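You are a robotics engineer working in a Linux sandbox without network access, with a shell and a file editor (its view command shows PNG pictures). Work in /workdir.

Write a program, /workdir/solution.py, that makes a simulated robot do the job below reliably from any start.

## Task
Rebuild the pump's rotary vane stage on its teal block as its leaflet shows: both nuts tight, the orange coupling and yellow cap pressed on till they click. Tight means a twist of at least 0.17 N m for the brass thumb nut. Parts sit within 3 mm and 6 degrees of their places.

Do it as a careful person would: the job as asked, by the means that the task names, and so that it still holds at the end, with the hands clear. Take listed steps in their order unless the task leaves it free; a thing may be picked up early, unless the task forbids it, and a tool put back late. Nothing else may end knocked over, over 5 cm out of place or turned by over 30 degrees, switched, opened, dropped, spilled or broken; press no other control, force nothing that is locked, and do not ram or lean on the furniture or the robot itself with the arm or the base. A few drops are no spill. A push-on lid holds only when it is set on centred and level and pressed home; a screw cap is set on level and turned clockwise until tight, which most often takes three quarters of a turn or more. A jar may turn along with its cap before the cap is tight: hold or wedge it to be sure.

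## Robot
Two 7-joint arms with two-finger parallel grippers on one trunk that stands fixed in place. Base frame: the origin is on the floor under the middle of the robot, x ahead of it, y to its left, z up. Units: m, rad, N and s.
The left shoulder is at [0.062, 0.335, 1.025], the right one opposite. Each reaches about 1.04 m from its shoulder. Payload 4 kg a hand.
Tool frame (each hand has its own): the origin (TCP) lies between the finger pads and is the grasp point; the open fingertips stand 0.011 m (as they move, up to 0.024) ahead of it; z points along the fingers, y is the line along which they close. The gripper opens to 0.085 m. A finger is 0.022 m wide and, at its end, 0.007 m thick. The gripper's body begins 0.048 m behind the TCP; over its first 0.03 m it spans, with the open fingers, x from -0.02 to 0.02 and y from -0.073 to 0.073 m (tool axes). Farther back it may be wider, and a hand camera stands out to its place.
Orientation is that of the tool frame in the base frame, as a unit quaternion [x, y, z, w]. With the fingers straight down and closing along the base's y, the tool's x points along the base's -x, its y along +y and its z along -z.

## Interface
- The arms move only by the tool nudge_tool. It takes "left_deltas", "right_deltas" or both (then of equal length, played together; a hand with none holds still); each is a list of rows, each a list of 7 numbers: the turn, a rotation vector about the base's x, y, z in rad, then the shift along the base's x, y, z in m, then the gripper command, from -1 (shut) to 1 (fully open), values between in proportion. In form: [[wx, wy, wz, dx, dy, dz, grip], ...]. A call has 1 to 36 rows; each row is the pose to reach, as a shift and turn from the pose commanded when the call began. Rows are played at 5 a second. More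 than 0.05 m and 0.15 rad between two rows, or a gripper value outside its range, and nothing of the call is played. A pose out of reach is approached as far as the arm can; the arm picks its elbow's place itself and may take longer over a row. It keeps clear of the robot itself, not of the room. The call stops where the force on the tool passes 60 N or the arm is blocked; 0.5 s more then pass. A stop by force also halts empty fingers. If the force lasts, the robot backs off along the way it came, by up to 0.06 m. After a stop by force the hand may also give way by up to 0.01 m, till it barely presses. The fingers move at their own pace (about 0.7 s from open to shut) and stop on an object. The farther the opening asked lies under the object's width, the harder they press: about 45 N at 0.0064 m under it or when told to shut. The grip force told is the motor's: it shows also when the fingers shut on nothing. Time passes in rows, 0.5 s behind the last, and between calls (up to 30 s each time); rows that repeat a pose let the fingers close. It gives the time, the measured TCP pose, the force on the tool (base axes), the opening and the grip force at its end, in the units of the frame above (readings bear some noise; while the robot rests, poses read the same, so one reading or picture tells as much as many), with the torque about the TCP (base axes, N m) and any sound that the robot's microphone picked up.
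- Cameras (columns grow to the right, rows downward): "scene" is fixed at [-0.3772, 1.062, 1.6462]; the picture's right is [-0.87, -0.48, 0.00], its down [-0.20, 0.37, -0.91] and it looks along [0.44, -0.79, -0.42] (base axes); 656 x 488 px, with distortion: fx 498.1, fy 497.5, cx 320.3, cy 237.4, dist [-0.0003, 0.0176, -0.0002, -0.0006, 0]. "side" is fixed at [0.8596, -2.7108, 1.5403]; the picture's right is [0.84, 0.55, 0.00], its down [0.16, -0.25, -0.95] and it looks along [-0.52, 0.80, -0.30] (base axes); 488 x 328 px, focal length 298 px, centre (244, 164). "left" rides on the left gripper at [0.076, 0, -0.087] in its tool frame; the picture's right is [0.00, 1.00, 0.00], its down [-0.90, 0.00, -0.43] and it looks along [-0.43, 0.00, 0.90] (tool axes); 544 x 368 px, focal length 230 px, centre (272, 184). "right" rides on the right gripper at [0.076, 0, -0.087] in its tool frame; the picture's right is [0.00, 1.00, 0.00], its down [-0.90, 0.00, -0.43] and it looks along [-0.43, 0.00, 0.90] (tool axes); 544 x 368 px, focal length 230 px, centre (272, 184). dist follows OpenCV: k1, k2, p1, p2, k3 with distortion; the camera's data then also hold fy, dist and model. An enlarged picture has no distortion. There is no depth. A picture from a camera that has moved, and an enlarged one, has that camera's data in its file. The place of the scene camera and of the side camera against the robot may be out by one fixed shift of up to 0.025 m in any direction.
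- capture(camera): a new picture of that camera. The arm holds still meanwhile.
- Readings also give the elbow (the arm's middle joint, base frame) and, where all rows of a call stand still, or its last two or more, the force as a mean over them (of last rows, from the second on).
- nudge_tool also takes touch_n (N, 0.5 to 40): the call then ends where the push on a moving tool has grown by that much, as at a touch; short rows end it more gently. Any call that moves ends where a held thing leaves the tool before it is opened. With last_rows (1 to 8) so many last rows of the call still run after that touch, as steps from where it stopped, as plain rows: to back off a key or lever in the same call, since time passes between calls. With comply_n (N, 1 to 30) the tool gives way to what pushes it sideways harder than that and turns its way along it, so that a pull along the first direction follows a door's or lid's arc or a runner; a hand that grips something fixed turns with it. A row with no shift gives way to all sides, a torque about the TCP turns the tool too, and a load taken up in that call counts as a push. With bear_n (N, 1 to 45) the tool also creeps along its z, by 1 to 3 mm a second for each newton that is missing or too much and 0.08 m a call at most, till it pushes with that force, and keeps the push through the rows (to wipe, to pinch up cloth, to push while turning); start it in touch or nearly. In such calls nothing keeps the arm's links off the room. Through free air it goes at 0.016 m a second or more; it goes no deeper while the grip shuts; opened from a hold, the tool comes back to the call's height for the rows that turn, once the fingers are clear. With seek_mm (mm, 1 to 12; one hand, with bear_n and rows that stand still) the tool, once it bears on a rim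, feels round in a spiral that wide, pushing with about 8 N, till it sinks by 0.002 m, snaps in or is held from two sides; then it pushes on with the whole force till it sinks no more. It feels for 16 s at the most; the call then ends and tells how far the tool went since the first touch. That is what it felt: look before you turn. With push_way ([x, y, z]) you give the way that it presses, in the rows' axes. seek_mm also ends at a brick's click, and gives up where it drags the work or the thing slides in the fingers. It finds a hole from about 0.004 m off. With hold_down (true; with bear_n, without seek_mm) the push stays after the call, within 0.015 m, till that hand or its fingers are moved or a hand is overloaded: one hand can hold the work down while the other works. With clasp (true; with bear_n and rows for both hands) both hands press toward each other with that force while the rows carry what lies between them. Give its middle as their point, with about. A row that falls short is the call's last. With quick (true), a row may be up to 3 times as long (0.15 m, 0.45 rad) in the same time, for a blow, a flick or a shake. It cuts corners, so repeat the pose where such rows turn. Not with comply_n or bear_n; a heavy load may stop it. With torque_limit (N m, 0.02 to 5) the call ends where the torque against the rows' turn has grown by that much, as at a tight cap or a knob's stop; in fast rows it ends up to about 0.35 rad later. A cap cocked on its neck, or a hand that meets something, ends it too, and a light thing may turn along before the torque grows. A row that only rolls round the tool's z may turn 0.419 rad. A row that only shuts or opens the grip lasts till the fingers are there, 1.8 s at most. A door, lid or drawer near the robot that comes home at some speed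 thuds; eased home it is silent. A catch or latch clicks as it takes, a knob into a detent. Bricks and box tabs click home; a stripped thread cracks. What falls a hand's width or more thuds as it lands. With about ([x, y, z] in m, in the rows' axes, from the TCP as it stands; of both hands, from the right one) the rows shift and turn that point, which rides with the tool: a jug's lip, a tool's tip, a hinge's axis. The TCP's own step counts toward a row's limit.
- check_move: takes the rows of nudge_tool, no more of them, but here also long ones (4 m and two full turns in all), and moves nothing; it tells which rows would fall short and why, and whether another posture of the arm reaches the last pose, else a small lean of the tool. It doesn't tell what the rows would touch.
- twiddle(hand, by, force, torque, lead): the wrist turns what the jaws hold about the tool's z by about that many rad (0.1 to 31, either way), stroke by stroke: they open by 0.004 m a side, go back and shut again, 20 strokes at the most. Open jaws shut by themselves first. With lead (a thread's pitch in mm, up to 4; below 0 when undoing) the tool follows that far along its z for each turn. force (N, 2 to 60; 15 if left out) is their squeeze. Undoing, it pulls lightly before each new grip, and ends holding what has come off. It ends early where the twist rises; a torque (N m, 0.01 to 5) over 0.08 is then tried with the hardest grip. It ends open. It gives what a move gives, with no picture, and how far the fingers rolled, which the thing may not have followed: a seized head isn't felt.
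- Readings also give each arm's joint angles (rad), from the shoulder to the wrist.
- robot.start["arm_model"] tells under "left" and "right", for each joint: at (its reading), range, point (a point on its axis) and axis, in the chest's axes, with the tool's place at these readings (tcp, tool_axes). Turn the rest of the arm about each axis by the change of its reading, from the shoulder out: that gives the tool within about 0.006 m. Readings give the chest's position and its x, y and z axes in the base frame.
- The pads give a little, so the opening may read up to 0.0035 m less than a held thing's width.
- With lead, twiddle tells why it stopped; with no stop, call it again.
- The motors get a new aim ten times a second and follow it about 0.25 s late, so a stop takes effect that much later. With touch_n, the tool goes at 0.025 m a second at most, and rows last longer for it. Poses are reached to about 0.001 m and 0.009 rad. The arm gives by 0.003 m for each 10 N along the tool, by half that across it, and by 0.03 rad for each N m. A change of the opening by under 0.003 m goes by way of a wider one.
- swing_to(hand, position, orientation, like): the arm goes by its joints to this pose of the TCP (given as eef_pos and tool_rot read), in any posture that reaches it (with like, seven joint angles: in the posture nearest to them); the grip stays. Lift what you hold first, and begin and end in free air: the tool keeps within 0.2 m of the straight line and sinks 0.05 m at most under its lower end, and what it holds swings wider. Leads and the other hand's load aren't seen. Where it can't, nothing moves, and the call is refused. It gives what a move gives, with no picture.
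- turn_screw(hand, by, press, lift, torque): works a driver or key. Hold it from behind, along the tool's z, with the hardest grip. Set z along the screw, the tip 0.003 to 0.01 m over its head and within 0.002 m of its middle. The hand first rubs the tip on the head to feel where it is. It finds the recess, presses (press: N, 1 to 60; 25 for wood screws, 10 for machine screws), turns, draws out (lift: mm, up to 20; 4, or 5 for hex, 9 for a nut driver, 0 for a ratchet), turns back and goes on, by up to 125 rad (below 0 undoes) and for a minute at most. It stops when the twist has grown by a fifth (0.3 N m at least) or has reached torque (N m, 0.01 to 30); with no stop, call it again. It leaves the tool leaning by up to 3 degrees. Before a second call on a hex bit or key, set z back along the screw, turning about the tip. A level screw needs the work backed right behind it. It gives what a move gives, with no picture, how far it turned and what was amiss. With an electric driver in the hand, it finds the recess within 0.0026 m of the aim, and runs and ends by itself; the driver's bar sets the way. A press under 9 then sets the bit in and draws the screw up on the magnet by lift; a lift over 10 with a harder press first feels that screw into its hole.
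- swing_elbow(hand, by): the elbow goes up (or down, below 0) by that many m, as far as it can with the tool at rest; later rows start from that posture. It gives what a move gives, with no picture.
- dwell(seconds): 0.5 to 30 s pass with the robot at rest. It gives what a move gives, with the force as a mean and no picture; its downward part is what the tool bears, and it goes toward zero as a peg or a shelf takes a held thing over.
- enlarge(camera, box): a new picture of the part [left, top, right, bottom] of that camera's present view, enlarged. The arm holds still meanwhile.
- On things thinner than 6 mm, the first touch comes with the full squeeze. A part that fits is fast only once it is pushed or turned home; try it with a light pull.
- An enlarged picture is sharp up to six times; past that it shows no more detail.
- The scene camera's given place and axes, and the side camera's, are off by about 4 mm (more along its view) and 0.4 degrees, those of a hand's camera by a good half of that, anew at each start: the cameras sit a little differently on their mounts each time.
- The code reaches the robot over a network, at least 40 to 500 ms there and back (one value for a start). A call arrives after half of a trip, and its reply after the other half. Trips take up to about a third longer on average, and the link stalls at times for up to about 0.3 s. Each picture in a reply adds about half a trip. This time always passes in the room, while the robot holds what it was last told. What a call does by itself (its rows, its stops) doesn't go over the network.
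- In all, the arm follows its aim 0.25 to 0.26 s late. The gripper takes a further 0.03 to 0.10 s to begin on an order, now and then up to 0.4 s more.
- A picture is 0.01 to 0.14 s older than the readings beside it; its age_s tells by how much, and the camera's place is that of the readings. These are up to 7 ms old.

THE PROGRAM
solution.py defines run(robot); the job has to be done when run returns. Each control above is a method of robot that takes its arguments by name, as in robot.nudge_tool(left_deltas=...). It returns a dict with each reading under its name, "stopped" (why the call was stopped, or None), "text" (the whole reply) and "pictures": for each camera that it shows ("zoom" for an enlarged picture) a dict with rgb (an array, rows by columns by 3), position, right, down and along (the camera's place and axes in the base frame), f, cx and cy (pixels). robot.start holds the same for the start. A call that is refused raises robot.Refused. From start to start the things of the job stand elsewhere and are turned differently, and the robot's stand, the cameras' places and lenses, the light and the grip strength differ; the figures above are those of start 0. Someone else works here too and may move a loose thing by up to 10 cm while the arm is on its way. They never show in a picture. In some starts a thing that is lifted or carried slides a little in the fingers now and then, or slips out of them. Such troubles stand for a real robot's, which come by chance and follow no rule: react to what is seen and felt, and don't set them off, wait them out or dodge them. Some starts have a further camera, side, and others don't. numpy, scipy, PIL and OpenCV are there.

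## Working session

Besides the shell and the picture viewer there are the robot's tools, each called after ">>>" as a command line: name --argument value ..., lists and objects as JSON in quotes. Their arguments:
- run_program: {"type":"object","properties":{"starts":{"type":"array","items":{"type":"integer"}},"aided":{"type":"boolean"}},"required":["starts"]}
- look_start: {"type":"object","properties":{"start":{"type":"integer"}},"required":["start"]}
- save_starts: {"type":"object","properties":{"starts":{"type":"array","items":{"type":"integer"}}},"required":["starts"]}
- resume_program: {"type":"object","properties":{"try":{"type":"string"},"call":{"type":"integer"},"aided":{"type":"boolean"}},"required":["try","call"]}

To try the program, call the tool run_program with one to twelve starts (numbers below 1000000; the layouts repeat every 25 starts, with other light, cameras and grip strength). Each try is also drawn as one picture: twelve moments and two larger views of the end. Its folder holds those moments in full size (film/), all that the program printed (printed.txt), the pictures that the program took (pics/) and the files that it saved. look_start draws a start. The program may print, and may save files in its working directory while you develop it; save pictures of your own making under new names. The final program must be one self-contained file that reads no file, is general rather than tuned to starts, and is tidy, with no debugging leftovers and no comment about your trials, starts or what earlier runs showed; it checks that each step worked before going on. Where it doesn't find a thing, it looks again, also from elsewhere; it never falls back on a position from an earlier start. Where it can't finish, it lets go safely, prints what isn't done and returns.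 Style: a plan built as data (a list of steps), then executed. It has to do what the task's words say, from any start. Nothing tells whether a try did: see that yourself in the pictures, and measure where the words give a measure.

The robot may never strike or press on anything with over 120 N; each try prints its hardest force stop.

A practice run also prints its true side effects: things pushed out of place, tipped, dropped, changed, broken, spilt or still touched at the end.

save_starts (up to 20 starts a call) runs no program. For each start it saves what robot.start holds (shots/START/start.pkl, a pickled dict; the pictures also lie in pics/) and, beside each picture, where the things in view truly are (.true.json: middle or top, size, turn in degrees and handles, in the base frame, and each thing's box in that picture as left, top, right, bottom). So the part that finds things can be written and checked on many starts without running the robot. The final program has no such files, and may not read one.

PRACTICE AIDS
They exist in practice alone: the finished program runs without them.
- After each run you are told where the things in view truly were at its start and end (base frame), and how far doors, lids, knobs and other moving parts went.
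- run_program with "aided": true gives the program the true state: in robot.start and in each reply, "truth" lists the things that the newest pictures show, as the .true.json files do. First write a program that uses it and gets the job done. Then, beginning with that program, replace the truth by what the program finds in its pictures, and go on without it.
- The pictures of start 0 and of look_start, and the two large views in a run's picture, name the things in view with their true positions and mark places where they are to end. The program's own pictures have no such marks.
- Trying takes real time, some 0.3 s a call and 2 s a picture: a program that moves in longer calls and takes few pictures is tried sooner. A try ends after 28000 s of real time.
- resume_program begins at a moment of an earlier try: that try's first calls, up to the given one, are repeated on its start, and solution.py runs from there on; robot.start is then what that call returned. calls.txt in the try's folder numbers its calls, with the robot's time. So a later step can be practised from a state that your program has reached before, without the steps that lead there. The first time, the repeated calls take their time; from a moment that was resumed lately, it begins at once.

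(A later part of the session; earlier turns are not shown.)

View /workdir/dev/m.png

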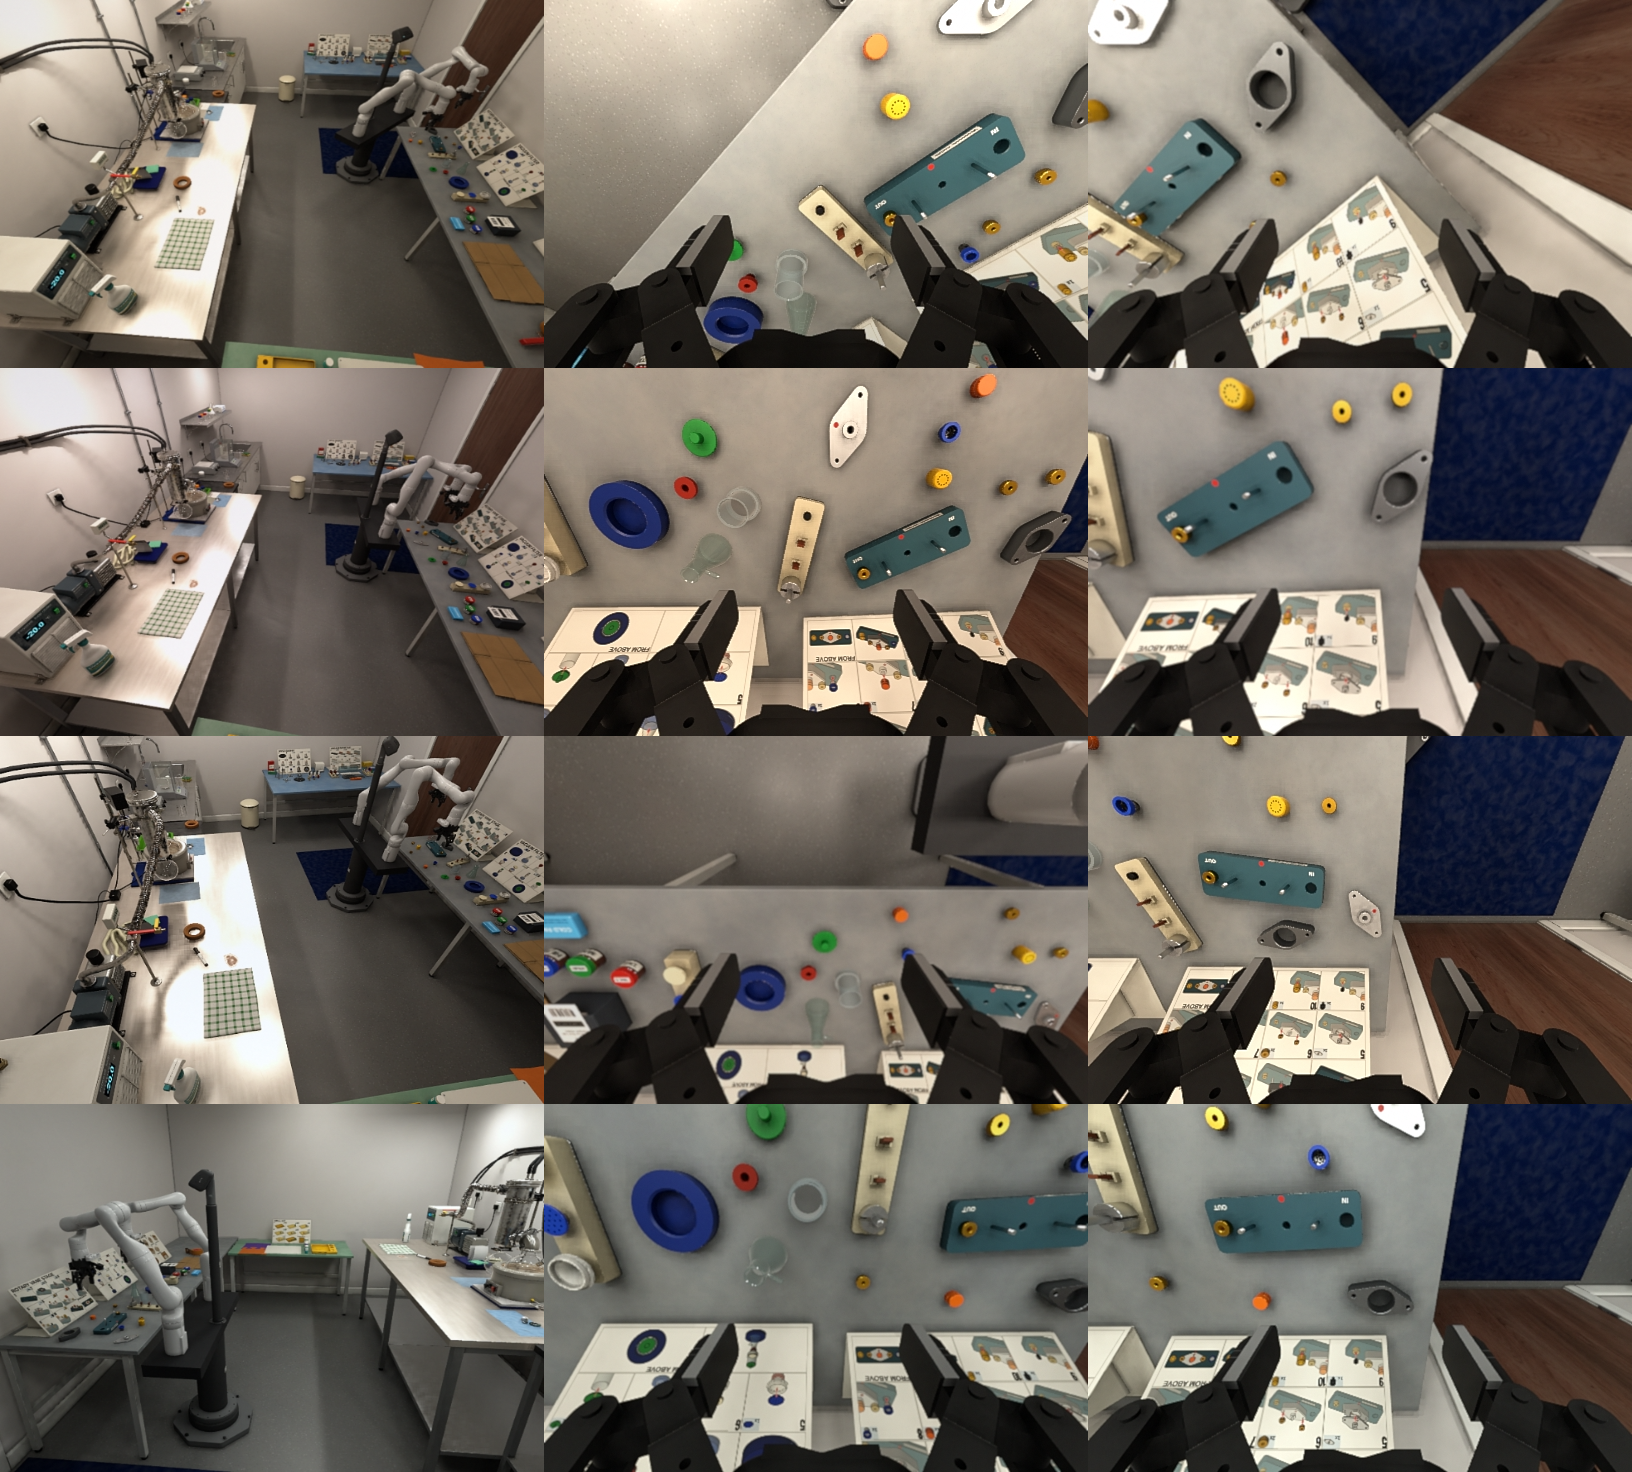

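```bash
cd /workdir; cat > dev/explib.py <<'E'
import numpy as np, pickle, cv2
from scipy.spatial.transform import Rotation as Rot
class X:
    def __init__(s,robot):
        s.r=robot; s.last=robot.start; s.grip={'left':1,'right':1}; s.n=0; s.pics=[]
        s.cmd={h:(np.array(robot.start[h+'_eef_pos']),Rot.from_quat(robot.start[h+'_tool_rot'])) for h in ('left','right')}
    def go(s,h,p,R,step=0.04,**kw):
        p0,R0=s.cmd[h]; d=np.array(p)-p0; w=(R*R0.inv()).as_rotvec()
        n=int(max(1,np.ceil(np.linalg.norm(d)/step),np.ceil(np.linalg.norm(w)/0.14)))
        rows=[[*(w*k/n),*(d*k/n),s.grip[h]] for k in range(1,n+1)]
        s.last=s.r.nudge_tool(**{h+'_deltas':[[float(x) for x in r] for r in rows]},**kw)
        s.cmd[h]=(np.array(p,float),R)
        print('go',h,np.round(p,4),'->',s.last[h+'_eef_pos'],s.last['stopped'], np.round((Rot.from_quat(s.last[h+'_tool_rot'])*R.inv()).as_rotvec(),4))
        return s.last
    def cap(s,h,tag):
        r=s.r.capture(camera=h); p=r['pictures'][h]; s.pics.append((tag,p,{k:v for k,v in r.items() if k!='pictures'})); return p
    def zoom(s,h,box,tag):
        r=s.r.enlarge(camera=h,box=[int(b) for b in box]); p=r['pictures']['zoom']; s.pics.append((tag,p,{k:v for k,v in r.items() if k!='pictures'})); return p
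    def save(s,name): pickle.dump(s.pics,open(name,'wb'))
def down(yaw): return Rot.from_euler('z',yaw)*Rot.from_quat([0,1,0,0])
def proj(p,P):
    d=np.asarray(P,float)-p['position']; z=d@p['along']
    return np.stack([p['cx']+p['f']*(d@p['right'])/z,p['cy']+p['f']*(d@p['down'])/z],-1)
E
cat dev/explib.py > solution.py; cat >> solution.py <<'E'
def run(robot):
    x=X(robot)
    R=Rot.from_euler('z',np.radians(42))*Rot.from_euler('y',np.radians(-50))*Rot.from_quat([0,1,0,0])
    r=x.go('left',[0.66,0.19,1.13],R)
    print(r['text']); print(r.keys(), r['pictures'].keys())
    p=x.cap('left','leaf')
    c=proj(p,[0.887,0.396,0.873]); print(c)
    z=x.zoom('left',[92,0,452,240],'z'); print({k:(v if k!='rgb' else v.shape) for k,v in z.items()}); print(x.pics[-1][2])
    for i in range(3):
        for j in range(3):
            x.zoom('left',[92+115*i,70*j,92+115*i+130,70*j+88],'z')
    x.save('leaf.pkl')
E
```

```text
(no output)
```

>>> run_program --starts '[0]' --aided true

```text
start 0: the program ran to its end; ended at 5 s after 12 calls; force stops 0; side effects: none; picture: runs/003_start0/film.png
truly, at the start (base frame, m): pump block middle [0.709, 0.118, 0.775], turned -139.0 degrees; pump stator middle [0.578, 0.249, 0.754], turned 57.0 degrees; slotted rotor middle [0.792, 0.043, 0.782], turned -39.0 degrees; pump vane middle [0.73, -0.034, 0.771], turned -39.0 degrees; pump vane middle [0.76, 0.003, 0.771], turned -39.0 degrees; stator cover middle [0.416, 0.201, 0.75], turned -74.0 degrees; inlet strainer middle [0.456, 0.323, 0.752], turned 111.0 degrees; exhaust poppet middle [0.699, -0.072, 0.757], turned -39.0 degrees; brass thumb nut middle [0.757, 0.298, 0.748], turned 121.0 degrees; brass thumb nut middle [0.67, 0.315, 0.748],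 turned 58.0 degrees; drive coupling middle [0.586, -0.052, 0.75], turned 88.0 degrees; exhaust cap middle [0.521, 0.07, 0.755], turned -154.0 degrees; rotary vane stage leaflet middle [0.887, 0.396, 0.873], turned -48.0 degrees; rotor stand middle [0.746, -0.014, 0.753], turned -39.0 degrees
truly, at the end (base frame, m): pump block middle [0.709, 0.118, 0.775], turned -139.0 degrees; pump stator middle [0.578, 0.249, 0.754], turned 57.0 degrees; slotted rotor middle [0.792, 0.043, 0.782], turned -39.0 degrees; pump vane middle [0.73, -0.034, 0.771], turned -39.0 degrees; pump vane middle [0.76, 0.003, 0.771], turned -39.0 degrees; stator cover middle [0.416, 0.201, 0.75], turned -74.0 degrees; inlet strainer middle [0.456, 0.323, 0.752], turned 111.0 degrees; exhaust poppet middle [0.699, -0.072, 0.757], turned -39.0 degrees; brass thumb nut middle [0.757, 0.298, 0.748], turned 121.0 degrees; brass thumb nut middle [0.67, 0.315, 0.748], turned 58.0 degrees; drive coupling middle [0.586, -0.052, 0.75], turned 88.0 degrees; exhaust cap middle [0.521, 0.07, 0.755], turned -154.0 degrees; rotary vane stage leaflet middle [0.887, 0.396, 0.873], turned -48.0 degrees; rotor stand middle [0.746, -0.014, 0.753], turned -39.0 degrees
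position', 'chest axes', 'truth', 'pictures']) dict_keys([])
[266.6548817  163.47797125]
{'position': array([0.5314, 0.1664, 1.1272]), 'right': array([-0.5362,  0.8423,  0.056 ]), 'down': array([0.3952, 0.1919, 0.8983]), 'along': array([ 0.7458,  0.5038, -0.4358]), 'f': 347.0, 'cx': 272.0, 'cy': 278.0, 'age_s': 0.044, 'rgb': (368, 544, 3)}
{'stopped': None, 'text': '1.51 times; it has an f, cx and cy of its own', '1.51 times; it has an f, cx and cy of its own': '', 'truth': [{'name': 'pump block', 'centre': [0.709, 0.118, 0.775], 'size': [0.224, 0.08, 0.069], 'yaw': -139.0, 'tilt': 0, 'foot_top_z': [0.74, 0.809]}, {'name': 'pump stator', 'centre': [0.578, 0.249, 0.754], 'size': [0.118, 0.058, 0.028], 'yaw': 57.0, 'tilt': 0, 'foot_top_z': [0.74, 0.768]}, {'name': 'slotted rotor', 'centre': [0.792, 0.043, 0.782], 'size': [0.039, 0.04, 0.072], 'yaw': -39.0, 'tilt': 0, 'foot_top_z': [0.746, 0.818]}, {'name': 'pump vane', 'centre': [0.73, -0.034, 0.771], 'size': [0.013, 0.005, 0.027], 'yaw': -39.0, 'tilt': 0, 'foot_top_z': [0.758, 0.785]}, {'name': 'pump vane', 'centre': [0.76, 0.003, 0.771], 'size': [0.013, 0.005, 0.027], 'yaw': -39.0, 'tilt': 0, 'foot_top_z': [0.758, 0.785]}, {'name': 'stator cover', 'centre': [0.416, 0.201, 0.75], 'size': [0.118, 0.058, 0.02], 'yaw': -74.0, 'tilt': 0, 'foot_top_z': [0.74, 0.76]}, {'name': 'inlet strainer', 'centre': [0.456, 0.323, 0.752], 'size': [0.028, 0.028, 0.025], 'yaw': 111.0, 'tilt': 0, 'foot_top_z': [0.74, 0.765]}, {'name': 'exhaust poppet', 'centre': [0.699, -0.072, 0.757], 'size': [0.015, 0.015, 0.021], 'yaw': -39.0, 'tilt': 0, 'foot_top_z': [0.747, 0.768]}, {'name': 'brass thumb nut', 'centre': [0.757, 0.298, 0.748], 'size': [0.024, 0.024, 0.016], 'yaw': 121.0, 'tilt': 0, 'foot_top_z': [0.74, 0.756]}, {'name': 'brass thumb nut',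 'centre': [0.67, 0.315, 0.748], 'size': [0.024, 0.024, 0.016], 'yaw': 58.0, 'tilt': 0, 'foot_top_z': [0.74, 0.756]}, {'name': 'drive coupling', 'centre': [0.586, -0.052, 0.75], 'size': [0.026, 0.026, 0.02], 'yaw': 88.0, 'tilt': 0, 'foot_top_z': [0.74, 0.76]}, {'name': 'exhaust cap', 'centre': [0.521, 0.07, 0.755], 'size': [0.03, 0.03, 0.03], 'yaw': -154.0, 'tilt': 0, 'foot_top_z': [0.74, 0.77]}, {'name': 'rotary vane stage leaflet', 'centre': [0.887, 0.396, 0.873], 'size': [0.42, 0.193, 0.265], 'yaw': -48.0, 'tilt': 0, 'foot_top_z': [0.74, 1.005]}, {'name': 'rotor stand', 'centre': [0.746, -0.014, 0.753], 'size': [0.052, 0.2, 0.026], 'yaw': -39.0, 'tilt': 0, 'foot_top_z': [0.74, 0.766]}]}
```

```bash
cd /workdir; ls -R runs/003_start0; cat runs/003_start0/calls.txt; head -30 runs/003_start0/printed.txt | cut -c1-300
```

```text
runs/003_start0:
calls.txt
film
film.png
leaf.pkl
pics
printed.txt
solution.py

runs/003_start0/film:
00_0s.png
01_0s.png
02_0s.png
03_0s.png
04_0s.png
05_0s.png
06_5s.png
07_5s.png
08_5s.png
09_5s.png
10_5s.png
11_5s.png

runs/003_start0/pics:
000_left.json
000_left.png
000_right.json
000_right.png
000_scene.json
000_scene.png
000_side.json
000_side.png
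002_left.json
002_left.png
003_zoom.json
003_zoom.png
004_zoom.json
004_zoom.png
005_zoom.json
005_zoom.png
006_zoom.json
006_zoom.png
007_zoom.json
007_zoom.png
008_zoom.json
008_zoom.png
009_zoom.json
009_zoom.png
010_zoom.json
010_zoom.png
011_zoom.json
011_zoom.png
012_zoom.json
012_zoom.png
1 3.3 s nudge_tool
2 3.4 s capture
3 3.5 s enlarge
4 3.7 s enlarge
5 3.8 s enlarge
6 3.9 s enlarge
7 4.0 s enlarge
8 4.2 s enlarge
9 4.3 s enlarge
10 4.4 s enlarge
11 4.5 s enlarge
12 4.7 s enlarge
go left [0.66 0.19 1.13] -> [0.6266, 0.2281, 1.1067] None [-0.0747  0.1923 -0.1613]
t: 3.3
left_eef_pos: [0.6266, 0.2281, 1.1067]
left_tool_rot: [-0.254, 0.908, 0.118, 0.31]
left_contact_force: [-0.2, 0.1, 0.9]
left_torque: [0.01, -0.02, -0.02]
left_width: 0.085
left_gripper_force: 0.1
left_joint angles: [0.934, 1.4, 2.529, 1.422, -1.475, 1.859, -3.06]
left_elbow: [0.3234, 0.005, 1.0918]
left hand out of reach, approached as far as the arm can: row 8 (row 8: joint 7 at its end (1 is at the shoulder); short by 0.03 m and 0.14 rad)
right_eef_pos: [0.4472, -0.1057, 1.0522]
right_tool_rot: [0.0, 1.0, 0.0, 0.0]
right_contact_force: [0.0, 0.1, -0.6]
right_torque: [-0.01, -0.01, 0.01]
right_width: 0.0848
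right_gripper_force: 0.0
right_joint angles: [0.164, 0.387, -0.536, 1.414, 0.197, 1.393, 2.44]
right_elbow: [0.2157, -0.3141, 1.4162]
left joints allow a turn about the tool's z of: [6.109, 0.0]
chest position: [0.0001, 0.0001, 1.0249]
chest axes: [[1.0, 0.0, 0.0], [0.0, 1.0, 0.0], [0.0, 0.0, 1.0]]
dict_keys(['stopped', 'text', 't', 'left_eef_pos', 'left_tool_rot', 'left_contact_force', 'left_torque', 'left_width', 'left_gripper_force', 'left_joint angles', 'left_elbow', 'left hand out of reach, approached as far as the arm can', 'right_eef_pos', 'right_tool_rot', 'right_contact_force', 'right
[266.6548817  163.47797125]
{'position': array([0.5314, 0.1664, 1.1272]), 'right': array([-0.5362,  0.8423,  0.056 ]), 'down': array([0.3952, 0.1919, 0.8983]), 'along': array([ 0.7458,  0.5038, -0.4358]), 'f': 347.0, 'cx': 272.0, 'cy': 278.0, 'age_s': 0.044, 'rgb': (368, 544, 3)}
{'stopped': None, 'text': '1.51 times; it has an f, cx and cy of its own', '1.51 times; it has an f, cx and cy of its own': '', 'truth': [{'name': 'pump block', 'centre': [0.709, 0.118, 0.775], 'size': [0.224, 0.08, 0.069], 'yaw': -139.0, 'tilt': 0, 'foot_top_z': [0.74, 0.809]}, {'name': 'pump stato
```

View /workdir/runs/003_start0/pics/002_left.png

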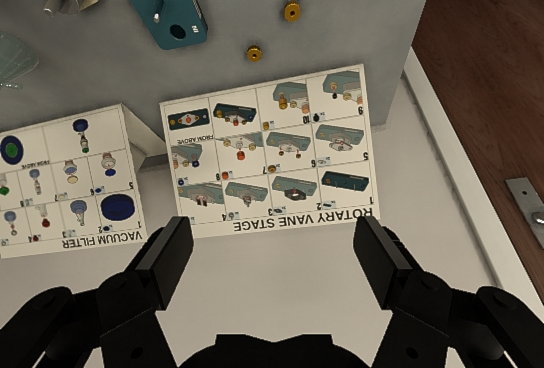

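```bash
cd /workdir; cat > dev/stitch.py <<'E'
import pickle,sys,numpy as np,cv2
P=pickle.load(open(sys.argv[1],'rb'))
b=P[0][1]; K=4
out=cv2.resize(b['rgb'],None,fx=K,fy=K)
for t,p,_ in P[1:]:
    s=b['f']*K/p['f']
    M=np.array([[s,0,b['cx']*K-s*p['cx']],[0,s,b['cy']*K-s*p['cy']]])
    w=cv2.warpAffine(p['rgb'],M,out.shape[1::-1],flags=cv2.INTER_CUBIC); m=cv2.warpAffine(np.ones(p['rgb'].shape[:2],np.float32),M,out.shape[1::-1])>0.99
    out[m]=w[m]
cv2.imwrite('dev/m.png',out[::-1,::-1,::-1][400:,300:-300])
E
python3 dev/stitch.py runs/003_start0/leaf.pkl
```

```text
(no output)
```

View /workdir/dev/m.png

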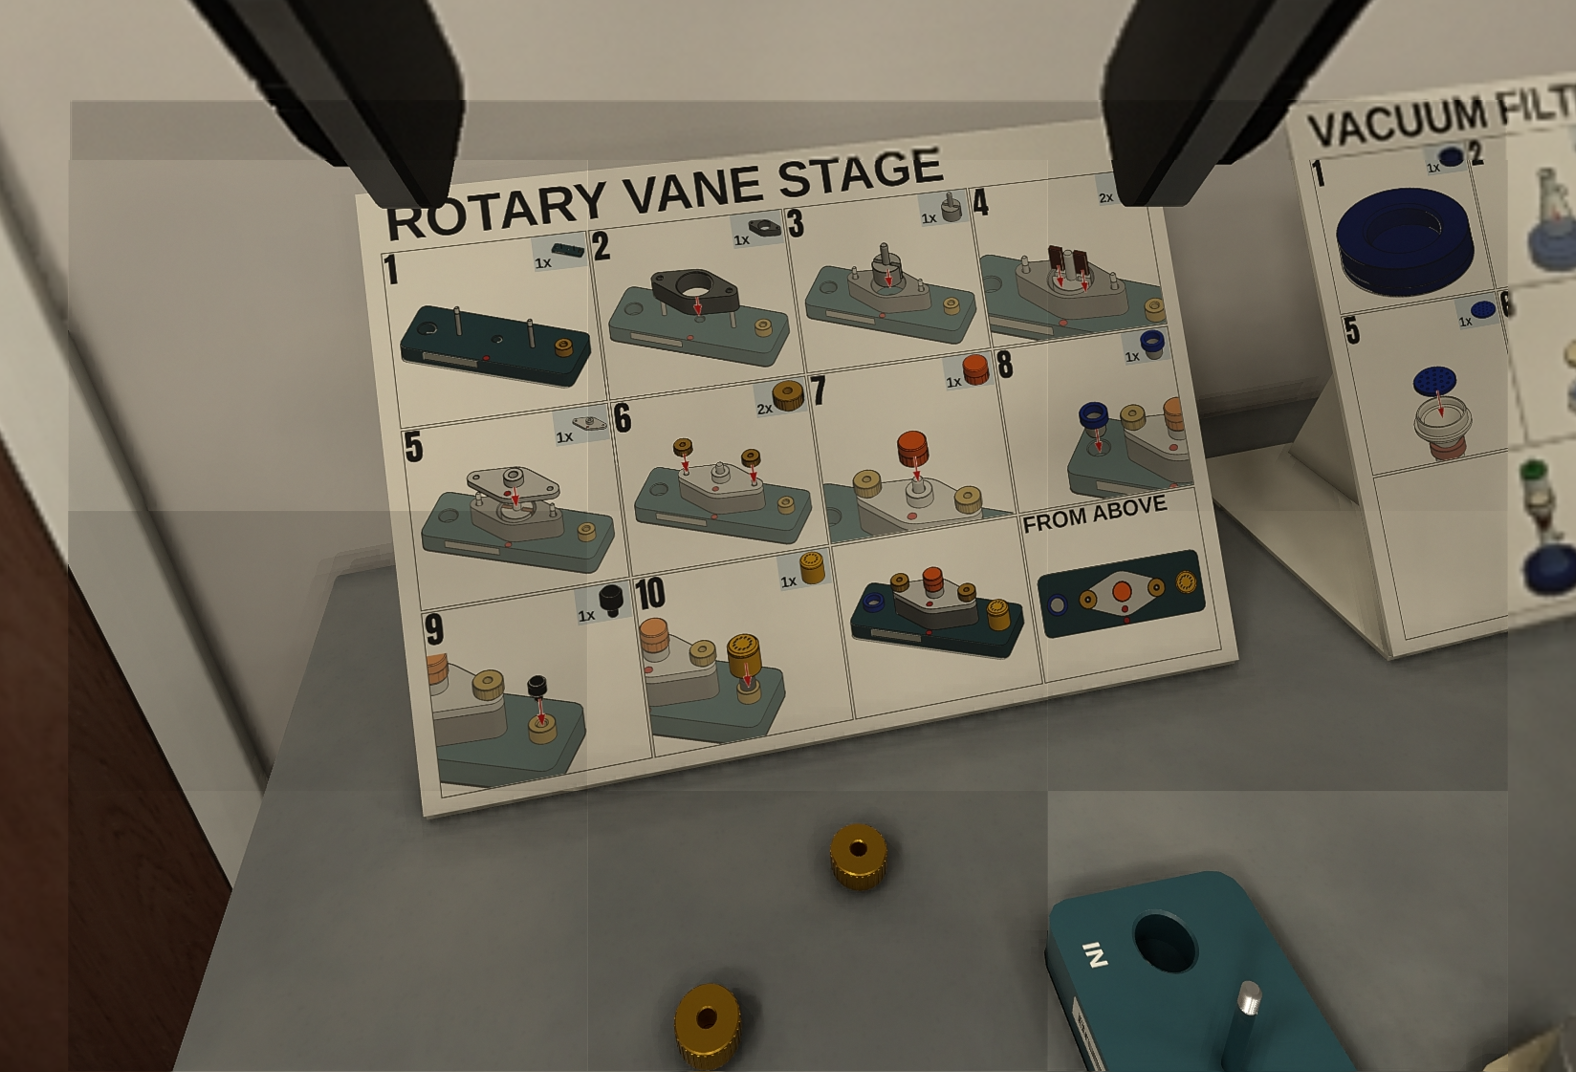

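```bash
cd /workdir; cat dev/explib.py > solution.py; cat >> solution.py <<'E'
def look(x,h,P,yaw,pitch,dist,row=110):
    # pitch: angle of the sight line from straight down
    off=np.arctan((184-row)/229.6)
    t=pitch+off-np.radians(25.5)
    R=Rot.from_euler('z',yaw)*Rot.from_euler('y',-t)*Rot.from_quat([0,1,0,0])
    d=Rot.from_euler('z',yaw).apply([np.sin(pitch),0,-np.cos(pitch)])
    cam=np.array(P)-d*dist
    x.go(h,cam-R.apply([0.076,0,-0.087]),R)
def zo(x,h,p,P,size,tag):
    c=proj(p,P); d=(np.array(P)-p['position'])@p['along']; hh=max(size/d*p['f']/2,368/12); hw=hh*544/368
    c[0]=np.clip(c[0],hw,544-hw); c[1]=np.clip(c[1],hh,368-hh)
    return x.zoom(h,[c[0]-hw,c[1]-hh,c[0]+hw,c[1]+hh],tag)
def run(robot):
    x=X(robot)
    T={}
    for t in robot.start['truth']: T.setdefault(t['name'],[]).append(t)
    h='right'
    look(x,h,T['rotary vane stage leaflet'][0]['centre'],0,np.radians(50),0.24)
    p=x.cap(h,'leaf')
    for i in range(4):
        for j in range(3):
            x.zoom(h,[52+105*i,75*j,52+105*i+125,75*j+85],'z')
    x.save('leaf.pkl'); x.pics=[]
    x.go(h,[0.5,-0.35,1.0],down(0))
    for pitch,yaw in ((0,0),(55,0.0)):
      for n in ['pump block','pump stator','brass thumb nut','drive coupling','inlet strainer','exhaust cap','stator cover','exhaust poppet','pump vane','slotted rotor']:
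        t=T[n][0]
        y=yaw+(0.9 if pitch and n in('exhaust poppet','pump vane','slotted rotor') else 0)
        look(x,h,t['centre'],y,np.radians(pitch),0.22 if pitch==0 else 0.27)
        p=x.cap(h,n)
        zo(x,h,p,t['centre'],max(t['size'])*1.15 if n!='pump block' else 0.19,n)
        if n=='pump block':
            a=np.radians(t['yaw'])
            for k in (-0.08,-0.04,0,0.04,0.08):
                zo(x,h,p,np.array(t['centre'])+k*np.array([np.cos(a),np.sin(a),0]),0.07,n)
    x.save('parts.pkl')
E
```

```text
(no output)
```

>>> run_program --starts '[5]' --aided true

```text
start 5: the program crashed; ended at 46 s after 76 calls; force stops 0; side effects: none; picture: runs/004_start5/film.png
truly, at the start (base frame, m): pump block middle [0.539, -0.284, 0.775], turned -63.0 degrees; pump stator middle [0.516, -0.046, 0.754], turned -35.0 degrees; slotted rotor middle [0.613, -0.506, 0.782], turned -104.0 degrees; pump vane middle [0.517, -0.483, 0.771], turned -104.0 degrees; pump vane middle [0.562, -0.494, 0.771], turned -104.0 degrees; stator cover middle [0.334, -0.405, 0.75], turned -19.0 degrees; inlet strainer middle [0.338, -0.251, 0.752], turned -41.0 degrees; exhaust poppet middle [0.469, -0.471, 0.757], turned -104.0 degrees; brass thumb nut middle [0.423, -0.124, 0.748], turned 95.0 degrees; brass thumb nut middle [0.405, -0.05, 0.748], turned -110.0 degrees; drive coupling middle [0.279, -0.212, 0.75], turned -64.0 degrees; exhaust cap middle [0.407, -0.25, 0.755], turned 144.0 degrees; funnel cup middle [0.45, -0.585, 0.774], turned -90.0 degrees; rotor stand middle [0.541, -0.488, 0.753], turned -104.0 degrees; rotary vane stage leaflet middle [0.801, -0.271, 0.873], turned -87.0 degrees; side-arm flask middle [0.542, -0.653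, 0.792], turned 60.0 degrees
truly, at the end (base frame, m): pump block middle [0.539, -0.284, 0.775], turned -63.0 degrees; pump stator middle [0.516, -0.046, 0.754], turned -35.0 degrees; slotted rotor middle [0.613, -0.506, 0.782], turned -104.0 degrees; pump vane middle [0.517, -0.483, 0.771], turned -104.0 degrees; pump vane middle [0.562, -0.494, 0.771], turned -104.0 degrees; stator cover middle [0.334, -0.405, 0.75], turned -19.0 degrees; inlet strainer middle [0.338, -0.251, 0.752], turned -41.0 degrees; exhaust poppet middle [0.469, -0.471, 0.757], turned -104.0 degrees; brass thumb nut middle [0.423, -0.124, 0.748], turned 95.0 degrees; brass thumb nut middle [0.405, -0.05, 0.748], turned -110.0 degrees; drive coupling middle [0.279, -0.212, 0.75], turned -64.0 degrees; exhaust cap middle [0.407, -0.25, 0.755], turned 144.0 degrees; funnel cup middle [0.45, -0.585, 0.774], turned -90.0 degrees; side-arm flask middle [0.542, -0.653, 0.792], turned 60.0 degrees; rubber bung middle [0.42, -0.675, 0.751], turned -90.0 degrees; funnel lid middle [0.345, -0.64, 0.753], turned -90.0 degrees
98 -0.046   0.8777] -> [0.5959, -0.2003, 0.89] None [0.0464 0.0129 0.0049]
go right [ 0.4868 -0.124   0.8717] -> [0.5003, -0.2709, 0.8825] None [ 0.0043 -0.0032  0.0037]
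go right [ 0.3428 -0.212   0.8737] -> [0.3548, -0.359, 0.8877] None [ 0.0021 -0.0032  0.0019]
go right [ 0.4018 -0.251   0.8757] -> [0.4138, -0.399, 0.8887] None [0.0001 0.0008 0.002 ]
go right [ 0.4708 -0.25    0.8787] -> [0.4828, -0.3981, 0.8938] None [0.0001 0.0008 0.002 ]
go right [ 0.3978 -0.405   0.8737] -> [0.4111, -0.5508, 0.8851] None [ 0.0041 -0.0032  0.0017]
go right [ 0.5328 -0.471   0.8807] -> [0.5457, -0.6182, 0.8943] None [0.0001 0.0028 0.002 ]
go right [ 0.5808 -0.483   0.8947] -> [0.5925, -0.6293, 0.908] None [0.0001 0.0028 0.002 ]
go right [ 0.6768 -0.506   0.9057] -> [0.6563, -0.645, 0.9139] None [-0.0039 -0.0072  0.0023]
go right [ 0.4333 -0.284   0.9268] -> [0.4379, -0.4445, 0.934] None [-0.0071  0.0857  0.0013]
go right [ 0.4103 -0.046   0.9058] -> [0.4368, -0.4192, 0.9333] None [-0.0063  0.092  -0.0006]
go right [ 0.3173 -0.124   0.8998] -> [0.4302, -0.4262, 0.9333] None [0.0018 0.0965 0.0008]
go right [ 0.1733 -0.212   0.9018] -> [0.4213, -0.4327, 0.9353] None [ 0.0008  0.0965 -0.0018]
go right [ 0.2323 -0.251   0.9038] -> [0.4821, -0.4737, 0.936] None [0.001  0.1028 0.0026]
go right [ 0.3013 -0.25    0.9068] -> [0.5497, -0.4732, 0.939] None [0.0018 0.1028 0.0008]
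go right [ 0.2283 -0.405   0.9018] -> [0.475, -0.6279, 0.9341] None [0.     0.1028 0.    ]
Traceback (most recent call last):
  File "solution.py", line 54, in run
    zo(x,h,p,t['centre'],max(t['size'])*1.15 if n!='pump block' else 0.19,n)
    ~~^^^^^^^^^^^^^^^^^^^^^^^^^^^^^^^^^^^^^^^^^^^^^^^^^^^^^^^^^^^^^^^^^^^^^^
  File "solution.py", line 35, in zo
    return x.zoom(h,[c[0]-hw,c[1]-hh,c[0]+hw,c[1]+hh],tag)
           ~~~~~~^^^^^^^^^^^^^^^^^^^^^^^^^^^^^^^^^^^^^^^^^
  File "solution.py", line 18, in zoom
    r=s.r.enlarge(camera=h,box=[int(b) for b in box]); p=r['pictures']['zoom']; s.pics.append((tag,p,{k:v for k,v in r.items() if k!='pictures'})); return p
Refused: -336 is not a number from 0 to 544
```

```bash
cd /workdir; head -5 runs/004_start5/printed.txt; python3 dev/stitch.py runs/004_start5/leaf.pkl; 
python3 - <<'E'
import re
s=open('dev/explib.py').read()
s=s.replace("s.cmd[h]=(np.array(p,float),R)\n","s.cmd[h]=(np.array(s.last[h+'_eef_pos']),Rot.from_quat(s.last[h+'_tool_rot']))\n        print([l for l in s.last['text'].split('\\n') if 'reach' in l])\n")
s+='''
def look(x,h,P,yaw,pitch,dist,row=110):
    off=np.arctan((184-row)/229.6)
    t=pitch+off-np.radians(25.5)
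    R=Rot.from_euler('z',yaw)*Rot.from_euler('y',-t)*Rot.from_quat([0,1,0,0])
    d=Rot.from_euler('z',yaw).apply([np.sin(pitch),0,-np.cos(pitch)])
    cam=np.array(P)-d*dist
    x.go(h,cam-R.apply([0.076,0,-0.087]),R)
def zo(x,h,p,P,size,tag):
    c=proj(p,P); d=(np.array(P)-p['position'])@p['along']; hh=min(180,max(size/d*p['f']/2,368/12)); hw=hh*544/368
    c[0]=np.clip(c[0],hw,544-hw); c[1]=np.clip(c[1],hh,368-hh)
    return x.zoom(h,[c[0]-hw,c[1]-hh,c[0]+hw,c[1]+hh],tag)
'''
open('dev/explib.py','w').write(s)
E
cat dev/explib.py > solution.py; cat >> solution.py <<'E'
def run(robot):
    x=X(robot)
    T={}
    for t in robot.start['truth']: T.setdefault(t['name'],[]).append(t)
    h='right'
    x.go('left',[0.4,0.35,1.1],down(0))
    try:
     for pitch,yaw in ((0,0),(55,0.0)):
      for n in ['pump block','pump stator','brass thumb nut','drive coupling','inlet strainer','exhaust cap','stator cover','exhaust poppet','pump vane','slotted rotor']:
        t=T[n][0]
        y=yaw+(-0.9 if pitch and n in('exhaust poppet','pump vane','slotted rotor') else 0)
        if pitch and n in ('drive coupling','inlet strainer','brass thumb nut','pump stator'): y=0.7
        look(x,h,t['centre'],y,np.radians(pitch),0.22 if pitch==0 else 0.25)
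        p=x.cap(h,n)
        zo(x,h,p,t['centre'],max(t['size'])*1.15 if n!='pump block' else 0.19,n)
        if n=='pump block':
            a=np.radians(t['yaw'])
            for k in (-0.08,-0.04,0,0.04,0.08):
                zo(x,h,p,np.array(t['centre'])+k*np.array([np.cos(a),np.sin(a),0]),0.07,n)
    finally: x.save('parts.pkl')
E
```

```text
go right [ 0.7319 -0.271   1.0142] -> [0.7315, -0.2706, 1.0141] None [-0.0004  0.0073 -0.0045]
go right [ 0.5  -0.35  1.  ] -> [0.4993, -0.3498, 1.0001] None [ 0.004 -0.004  0.004]
go right [ 0.6028 -0.284   0.8987] -> [0.6027, -0.2849, 0.8995] None [-0.0019 -0.0012  0.0021]
go right [ 0.5798 -0.046   0.8777] -> [0.5959, -0.2003, 0.89] None [0.0464 0.0129 0.0049]
go right [ 0.4868 -0.124   0.8717] -> [0.5003, -0.2709, 0.8825] None [ 0.0043 -0.0032  0.0037]
```

View /workdir/dev/m.png

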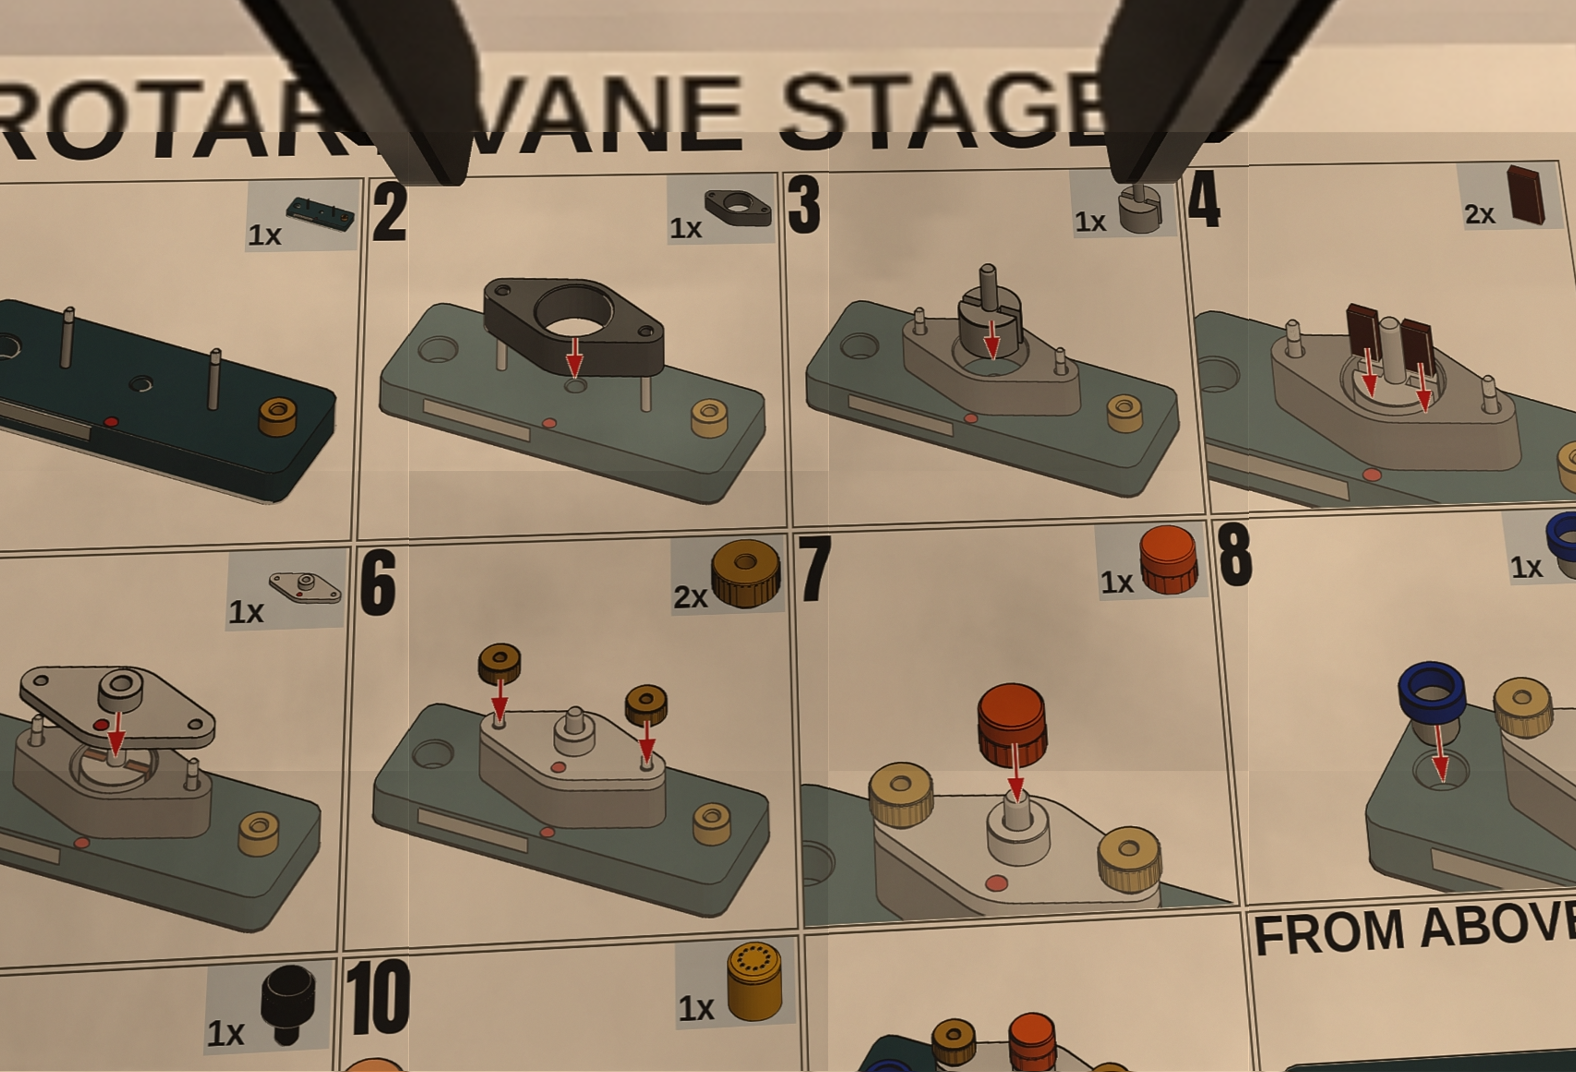

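>>> run_program --starts '[5]' --aided true

```text
start 5: the program ran to its end; ended at 47 s after 71 calls; force stops 0; side effects: none; picture: runs/005_start5/film.png
truly, at the start (base frame, m): pump block middle [0.539, -0.284, 0.775], turned -63.0 degrees; pump stator middle [0.516, -0.046, 0.754], turned -35.0 degrees; slotted rotor middle [0.613, -0.506, 0.782], turned -104.0 degrees; pump vane middle [0.517, -0.483, 0.771], turned -104.0 degrees; pump vane middle [0.562, -0.494, 0.771], turned -104.0 degrees; stator cover middle [0.334, -0.405, 0.75], turned -19.0 degrees; inlet strainer middle [0.338, -0.251, 0.752], turned -41.0 degrees; exhaust poppet middle [0.469, -0.471, 0.757], turned -104.0 degrees; brass thumb nut middle [0.423, -0.124, 0.748], turned 95.0 degrees; brass thumb nut middle [0.405, -0.05, 0.748], turned -110.0 degrees; drive coupling middle [0.279, -0.212, 0.75], turned -64.0 degrees; exhaust cap middle [0.407, -0.25, 0.755], turned 144.0 degrees; funnel cup middle [0.45, -0.585, 0.774], turned -90.0 degrees; rotor stand middle [0.541, -0.488, 0.753], turned -104.0 degrees; rotary vane stage leaflet middle [0.801, -0.271, 0.873], turned -87.0 degrees; side-arm flask middle [0.542, -0.653, 0.792], turned 60.0 degrees
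truly, at the end (base frame, m): pump block middle [0.539, -0.284, 0.775], turned -63.0 degrees; pump stator middle [0.516, -0.046, 0.754], turned -35.0 degrees; slotted rotor middle [0.613, -0.506, 0.782], turned -104.0 degrees; pump vane middle [0.517, -0.483, 0.771], turned -104.0 degrees; pump vane middle [0.562, -0.494, 0.771], turned -104.0 degrees; stator cover middle [0.334, -0.405, 0.75], turned -19.0 degrees; inlet strainer middle [0.338, -0.251, 0.752], turned -41.0 degrees; brass thumb nut middle [0.423, -0.124, 0.748], turned 95.0 degrees; brass thumb nut middle [0.405, -0.05, 0.748], turned -110.0 degrees; drive coupling middle [0.279, -0.212, 0.75], turned -64.0 degrees; exhaust cap middle [0.407, -0.25, 0.755], turned 144.0 degrees; rotor stand middle [0.541, -0.488, 0.753], turned -104.0 degrees; funnel cup middle [0.45, -0.585, 0.774], turned -90.0 degrees; side-arm flask middle [0.542, -0.653, 0.792], turned 60.0 degrees; rotary vane stage leaflet middle [0.801, -0.271, 0.873], turned -87.0 degrees; rubber bung middle [0.42, -0.675, 0.751], turned -90.0 degrees
   0.8947] -> [0.5791, -0.4821, 0.8961] None [-0.002   0.0008  0.0001]
[]
go right [ 0.6768 -0.506   0.9057] -> [0.6756, -0.5063, 0.9053] None [ 0.     -0.0012  0.    ]
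['right hand out of reach, approached as far as the arm can: row 8 (row 8: joint 4 at its end (1 is at the shoulder); short by 0.04 m and 0.122 rad)']
go right [ 0.4497 -0.284   0.9154] -> [0.481, -0.3141, 0.9136] None [ 0.0008  0.1218 -0.0018]
['right hand out of reach, approached as far as the arm can: row 2 (row 2: joint 4, 5 at its end (1 is at the shoulder); short by 0.024 m and 0.087 rad)']
go right [ 0.4477 -0.1035  0.8944] -> [0.4747, -0.2675, 0.9101] None [-0.035   0.0926 -0.5424]
['right hand out of reach, approached as far as the arm can: row 1 (row 1: joint 4, 5 at its end (1 is at the shoulder); short by 0.035 m and 0.122 rad)']
go right [ 0.3547 -0.1815  0.8884] -> [0.4734, -0.2658, 0.9104] None [-0.0401  0.1002 -0.5324]
['right hand out of reach, approached as far as the arm can: row 1 (row 1: joint 4, 5 at its end (1 is at the shoulder); short by 0.036 m and 0.07 rad)']
go right [ 0.2107 -0.2695  0.8904] -> [0.4719, -0.2657, 0.9104] None [-0.0394  0.0996 -0.5233]
['right hand out of reach, approached as far as the arm can: row 1 (row 1: joint 4, 5 at its end (1 is at the shoulder); short by 0.033 m and 0.087 rad)']
go right [ 0.2697 -0.3085  0.8924] -> [0.4703, -0.2659, 0.911] None [-0.0407  0.0991 -0.5152]
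['right hand out of reach, approached as far as the arm can: row 1 (row 1: joint 4, 5 at its end (1 is at the shoulder); short by 0.037 m and 0.052 rad)']
go right [ 0.3177 -0.25    0.8954] -> [0.4689, -0.2663, 0.9109] None [-0.0042  0.106   0.1841]
['right hand out of reach, approached as far as the arm can: row 1 (row 1: joint 4, 5 at its end (1 is at the shoulder); short by 0.037 m and 0.035 rad)']
go right [ 0.2447 -0.405   0.8904] -> [0.4674, -0.2675, 0.9115] None [0.0027 0.1123 0.1785]
['right hand out of reach, approached as far as the arm can: row 1 (row 1: joint 4, 5 at its end (1 is at the shoulder); short by 0.016 m and 0.122 rad)']
go right [ 0.4135 -0.401   0.8974] -> [0.4678, -0.269, 0.9115] None [0.055  0.105  1.0603]
['right hand out of reach, approached as far as the arm can: row 1 (row 1: joint 4, 5 at its end (1 is at the shoulder); short by 0.014 m and 0.105 rad)']
go right [ 0.4615 -0.413   0.9114] -> [0.4688, -0.2746, 0.9126] None [0.0574 0.1045 1.035 ]
[]
go right [ 0.5575 -0.436   0.9224] -> [0.5568, -0.4341, 0.9228] None [ 0.0057  0.0021 -0.007 ]
```

```bash
cd /workdir; cat > dev/pm.py <<'E'
import pickle,sys,numpy as np,cv2
P=pickle.load(open(sys.argv[1],'rb'))
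idx=eval(sys.argv[2]); nc=int(sys.argv[3]) if len(sys.argv)>3 else 3
ims=[]
for i in idx:
    im=P[i][1]['rgb'][::-1,::-1].copy(); im=cv2.resize(im,(544,368)); cv2.putText(im,f'{i} {P[i][0]}',(5,20),0,0.6,(255,0,255),2); ims.append(im)
while len(ims)%nc: ims.append(ims[0]*0)
cv2.imwrite('/workdir/dev/m.png',np.vstack([np.hstack(ims[i:i+nc]) for i in range(0,len(ims),nc)])[:,:,::-1])
E
python3 dev/pm.py runs/005_start5/parts.pkl "[1,2,4,6,8,10,12,14,16,18,20,22]"
```

```text
(no output)
```

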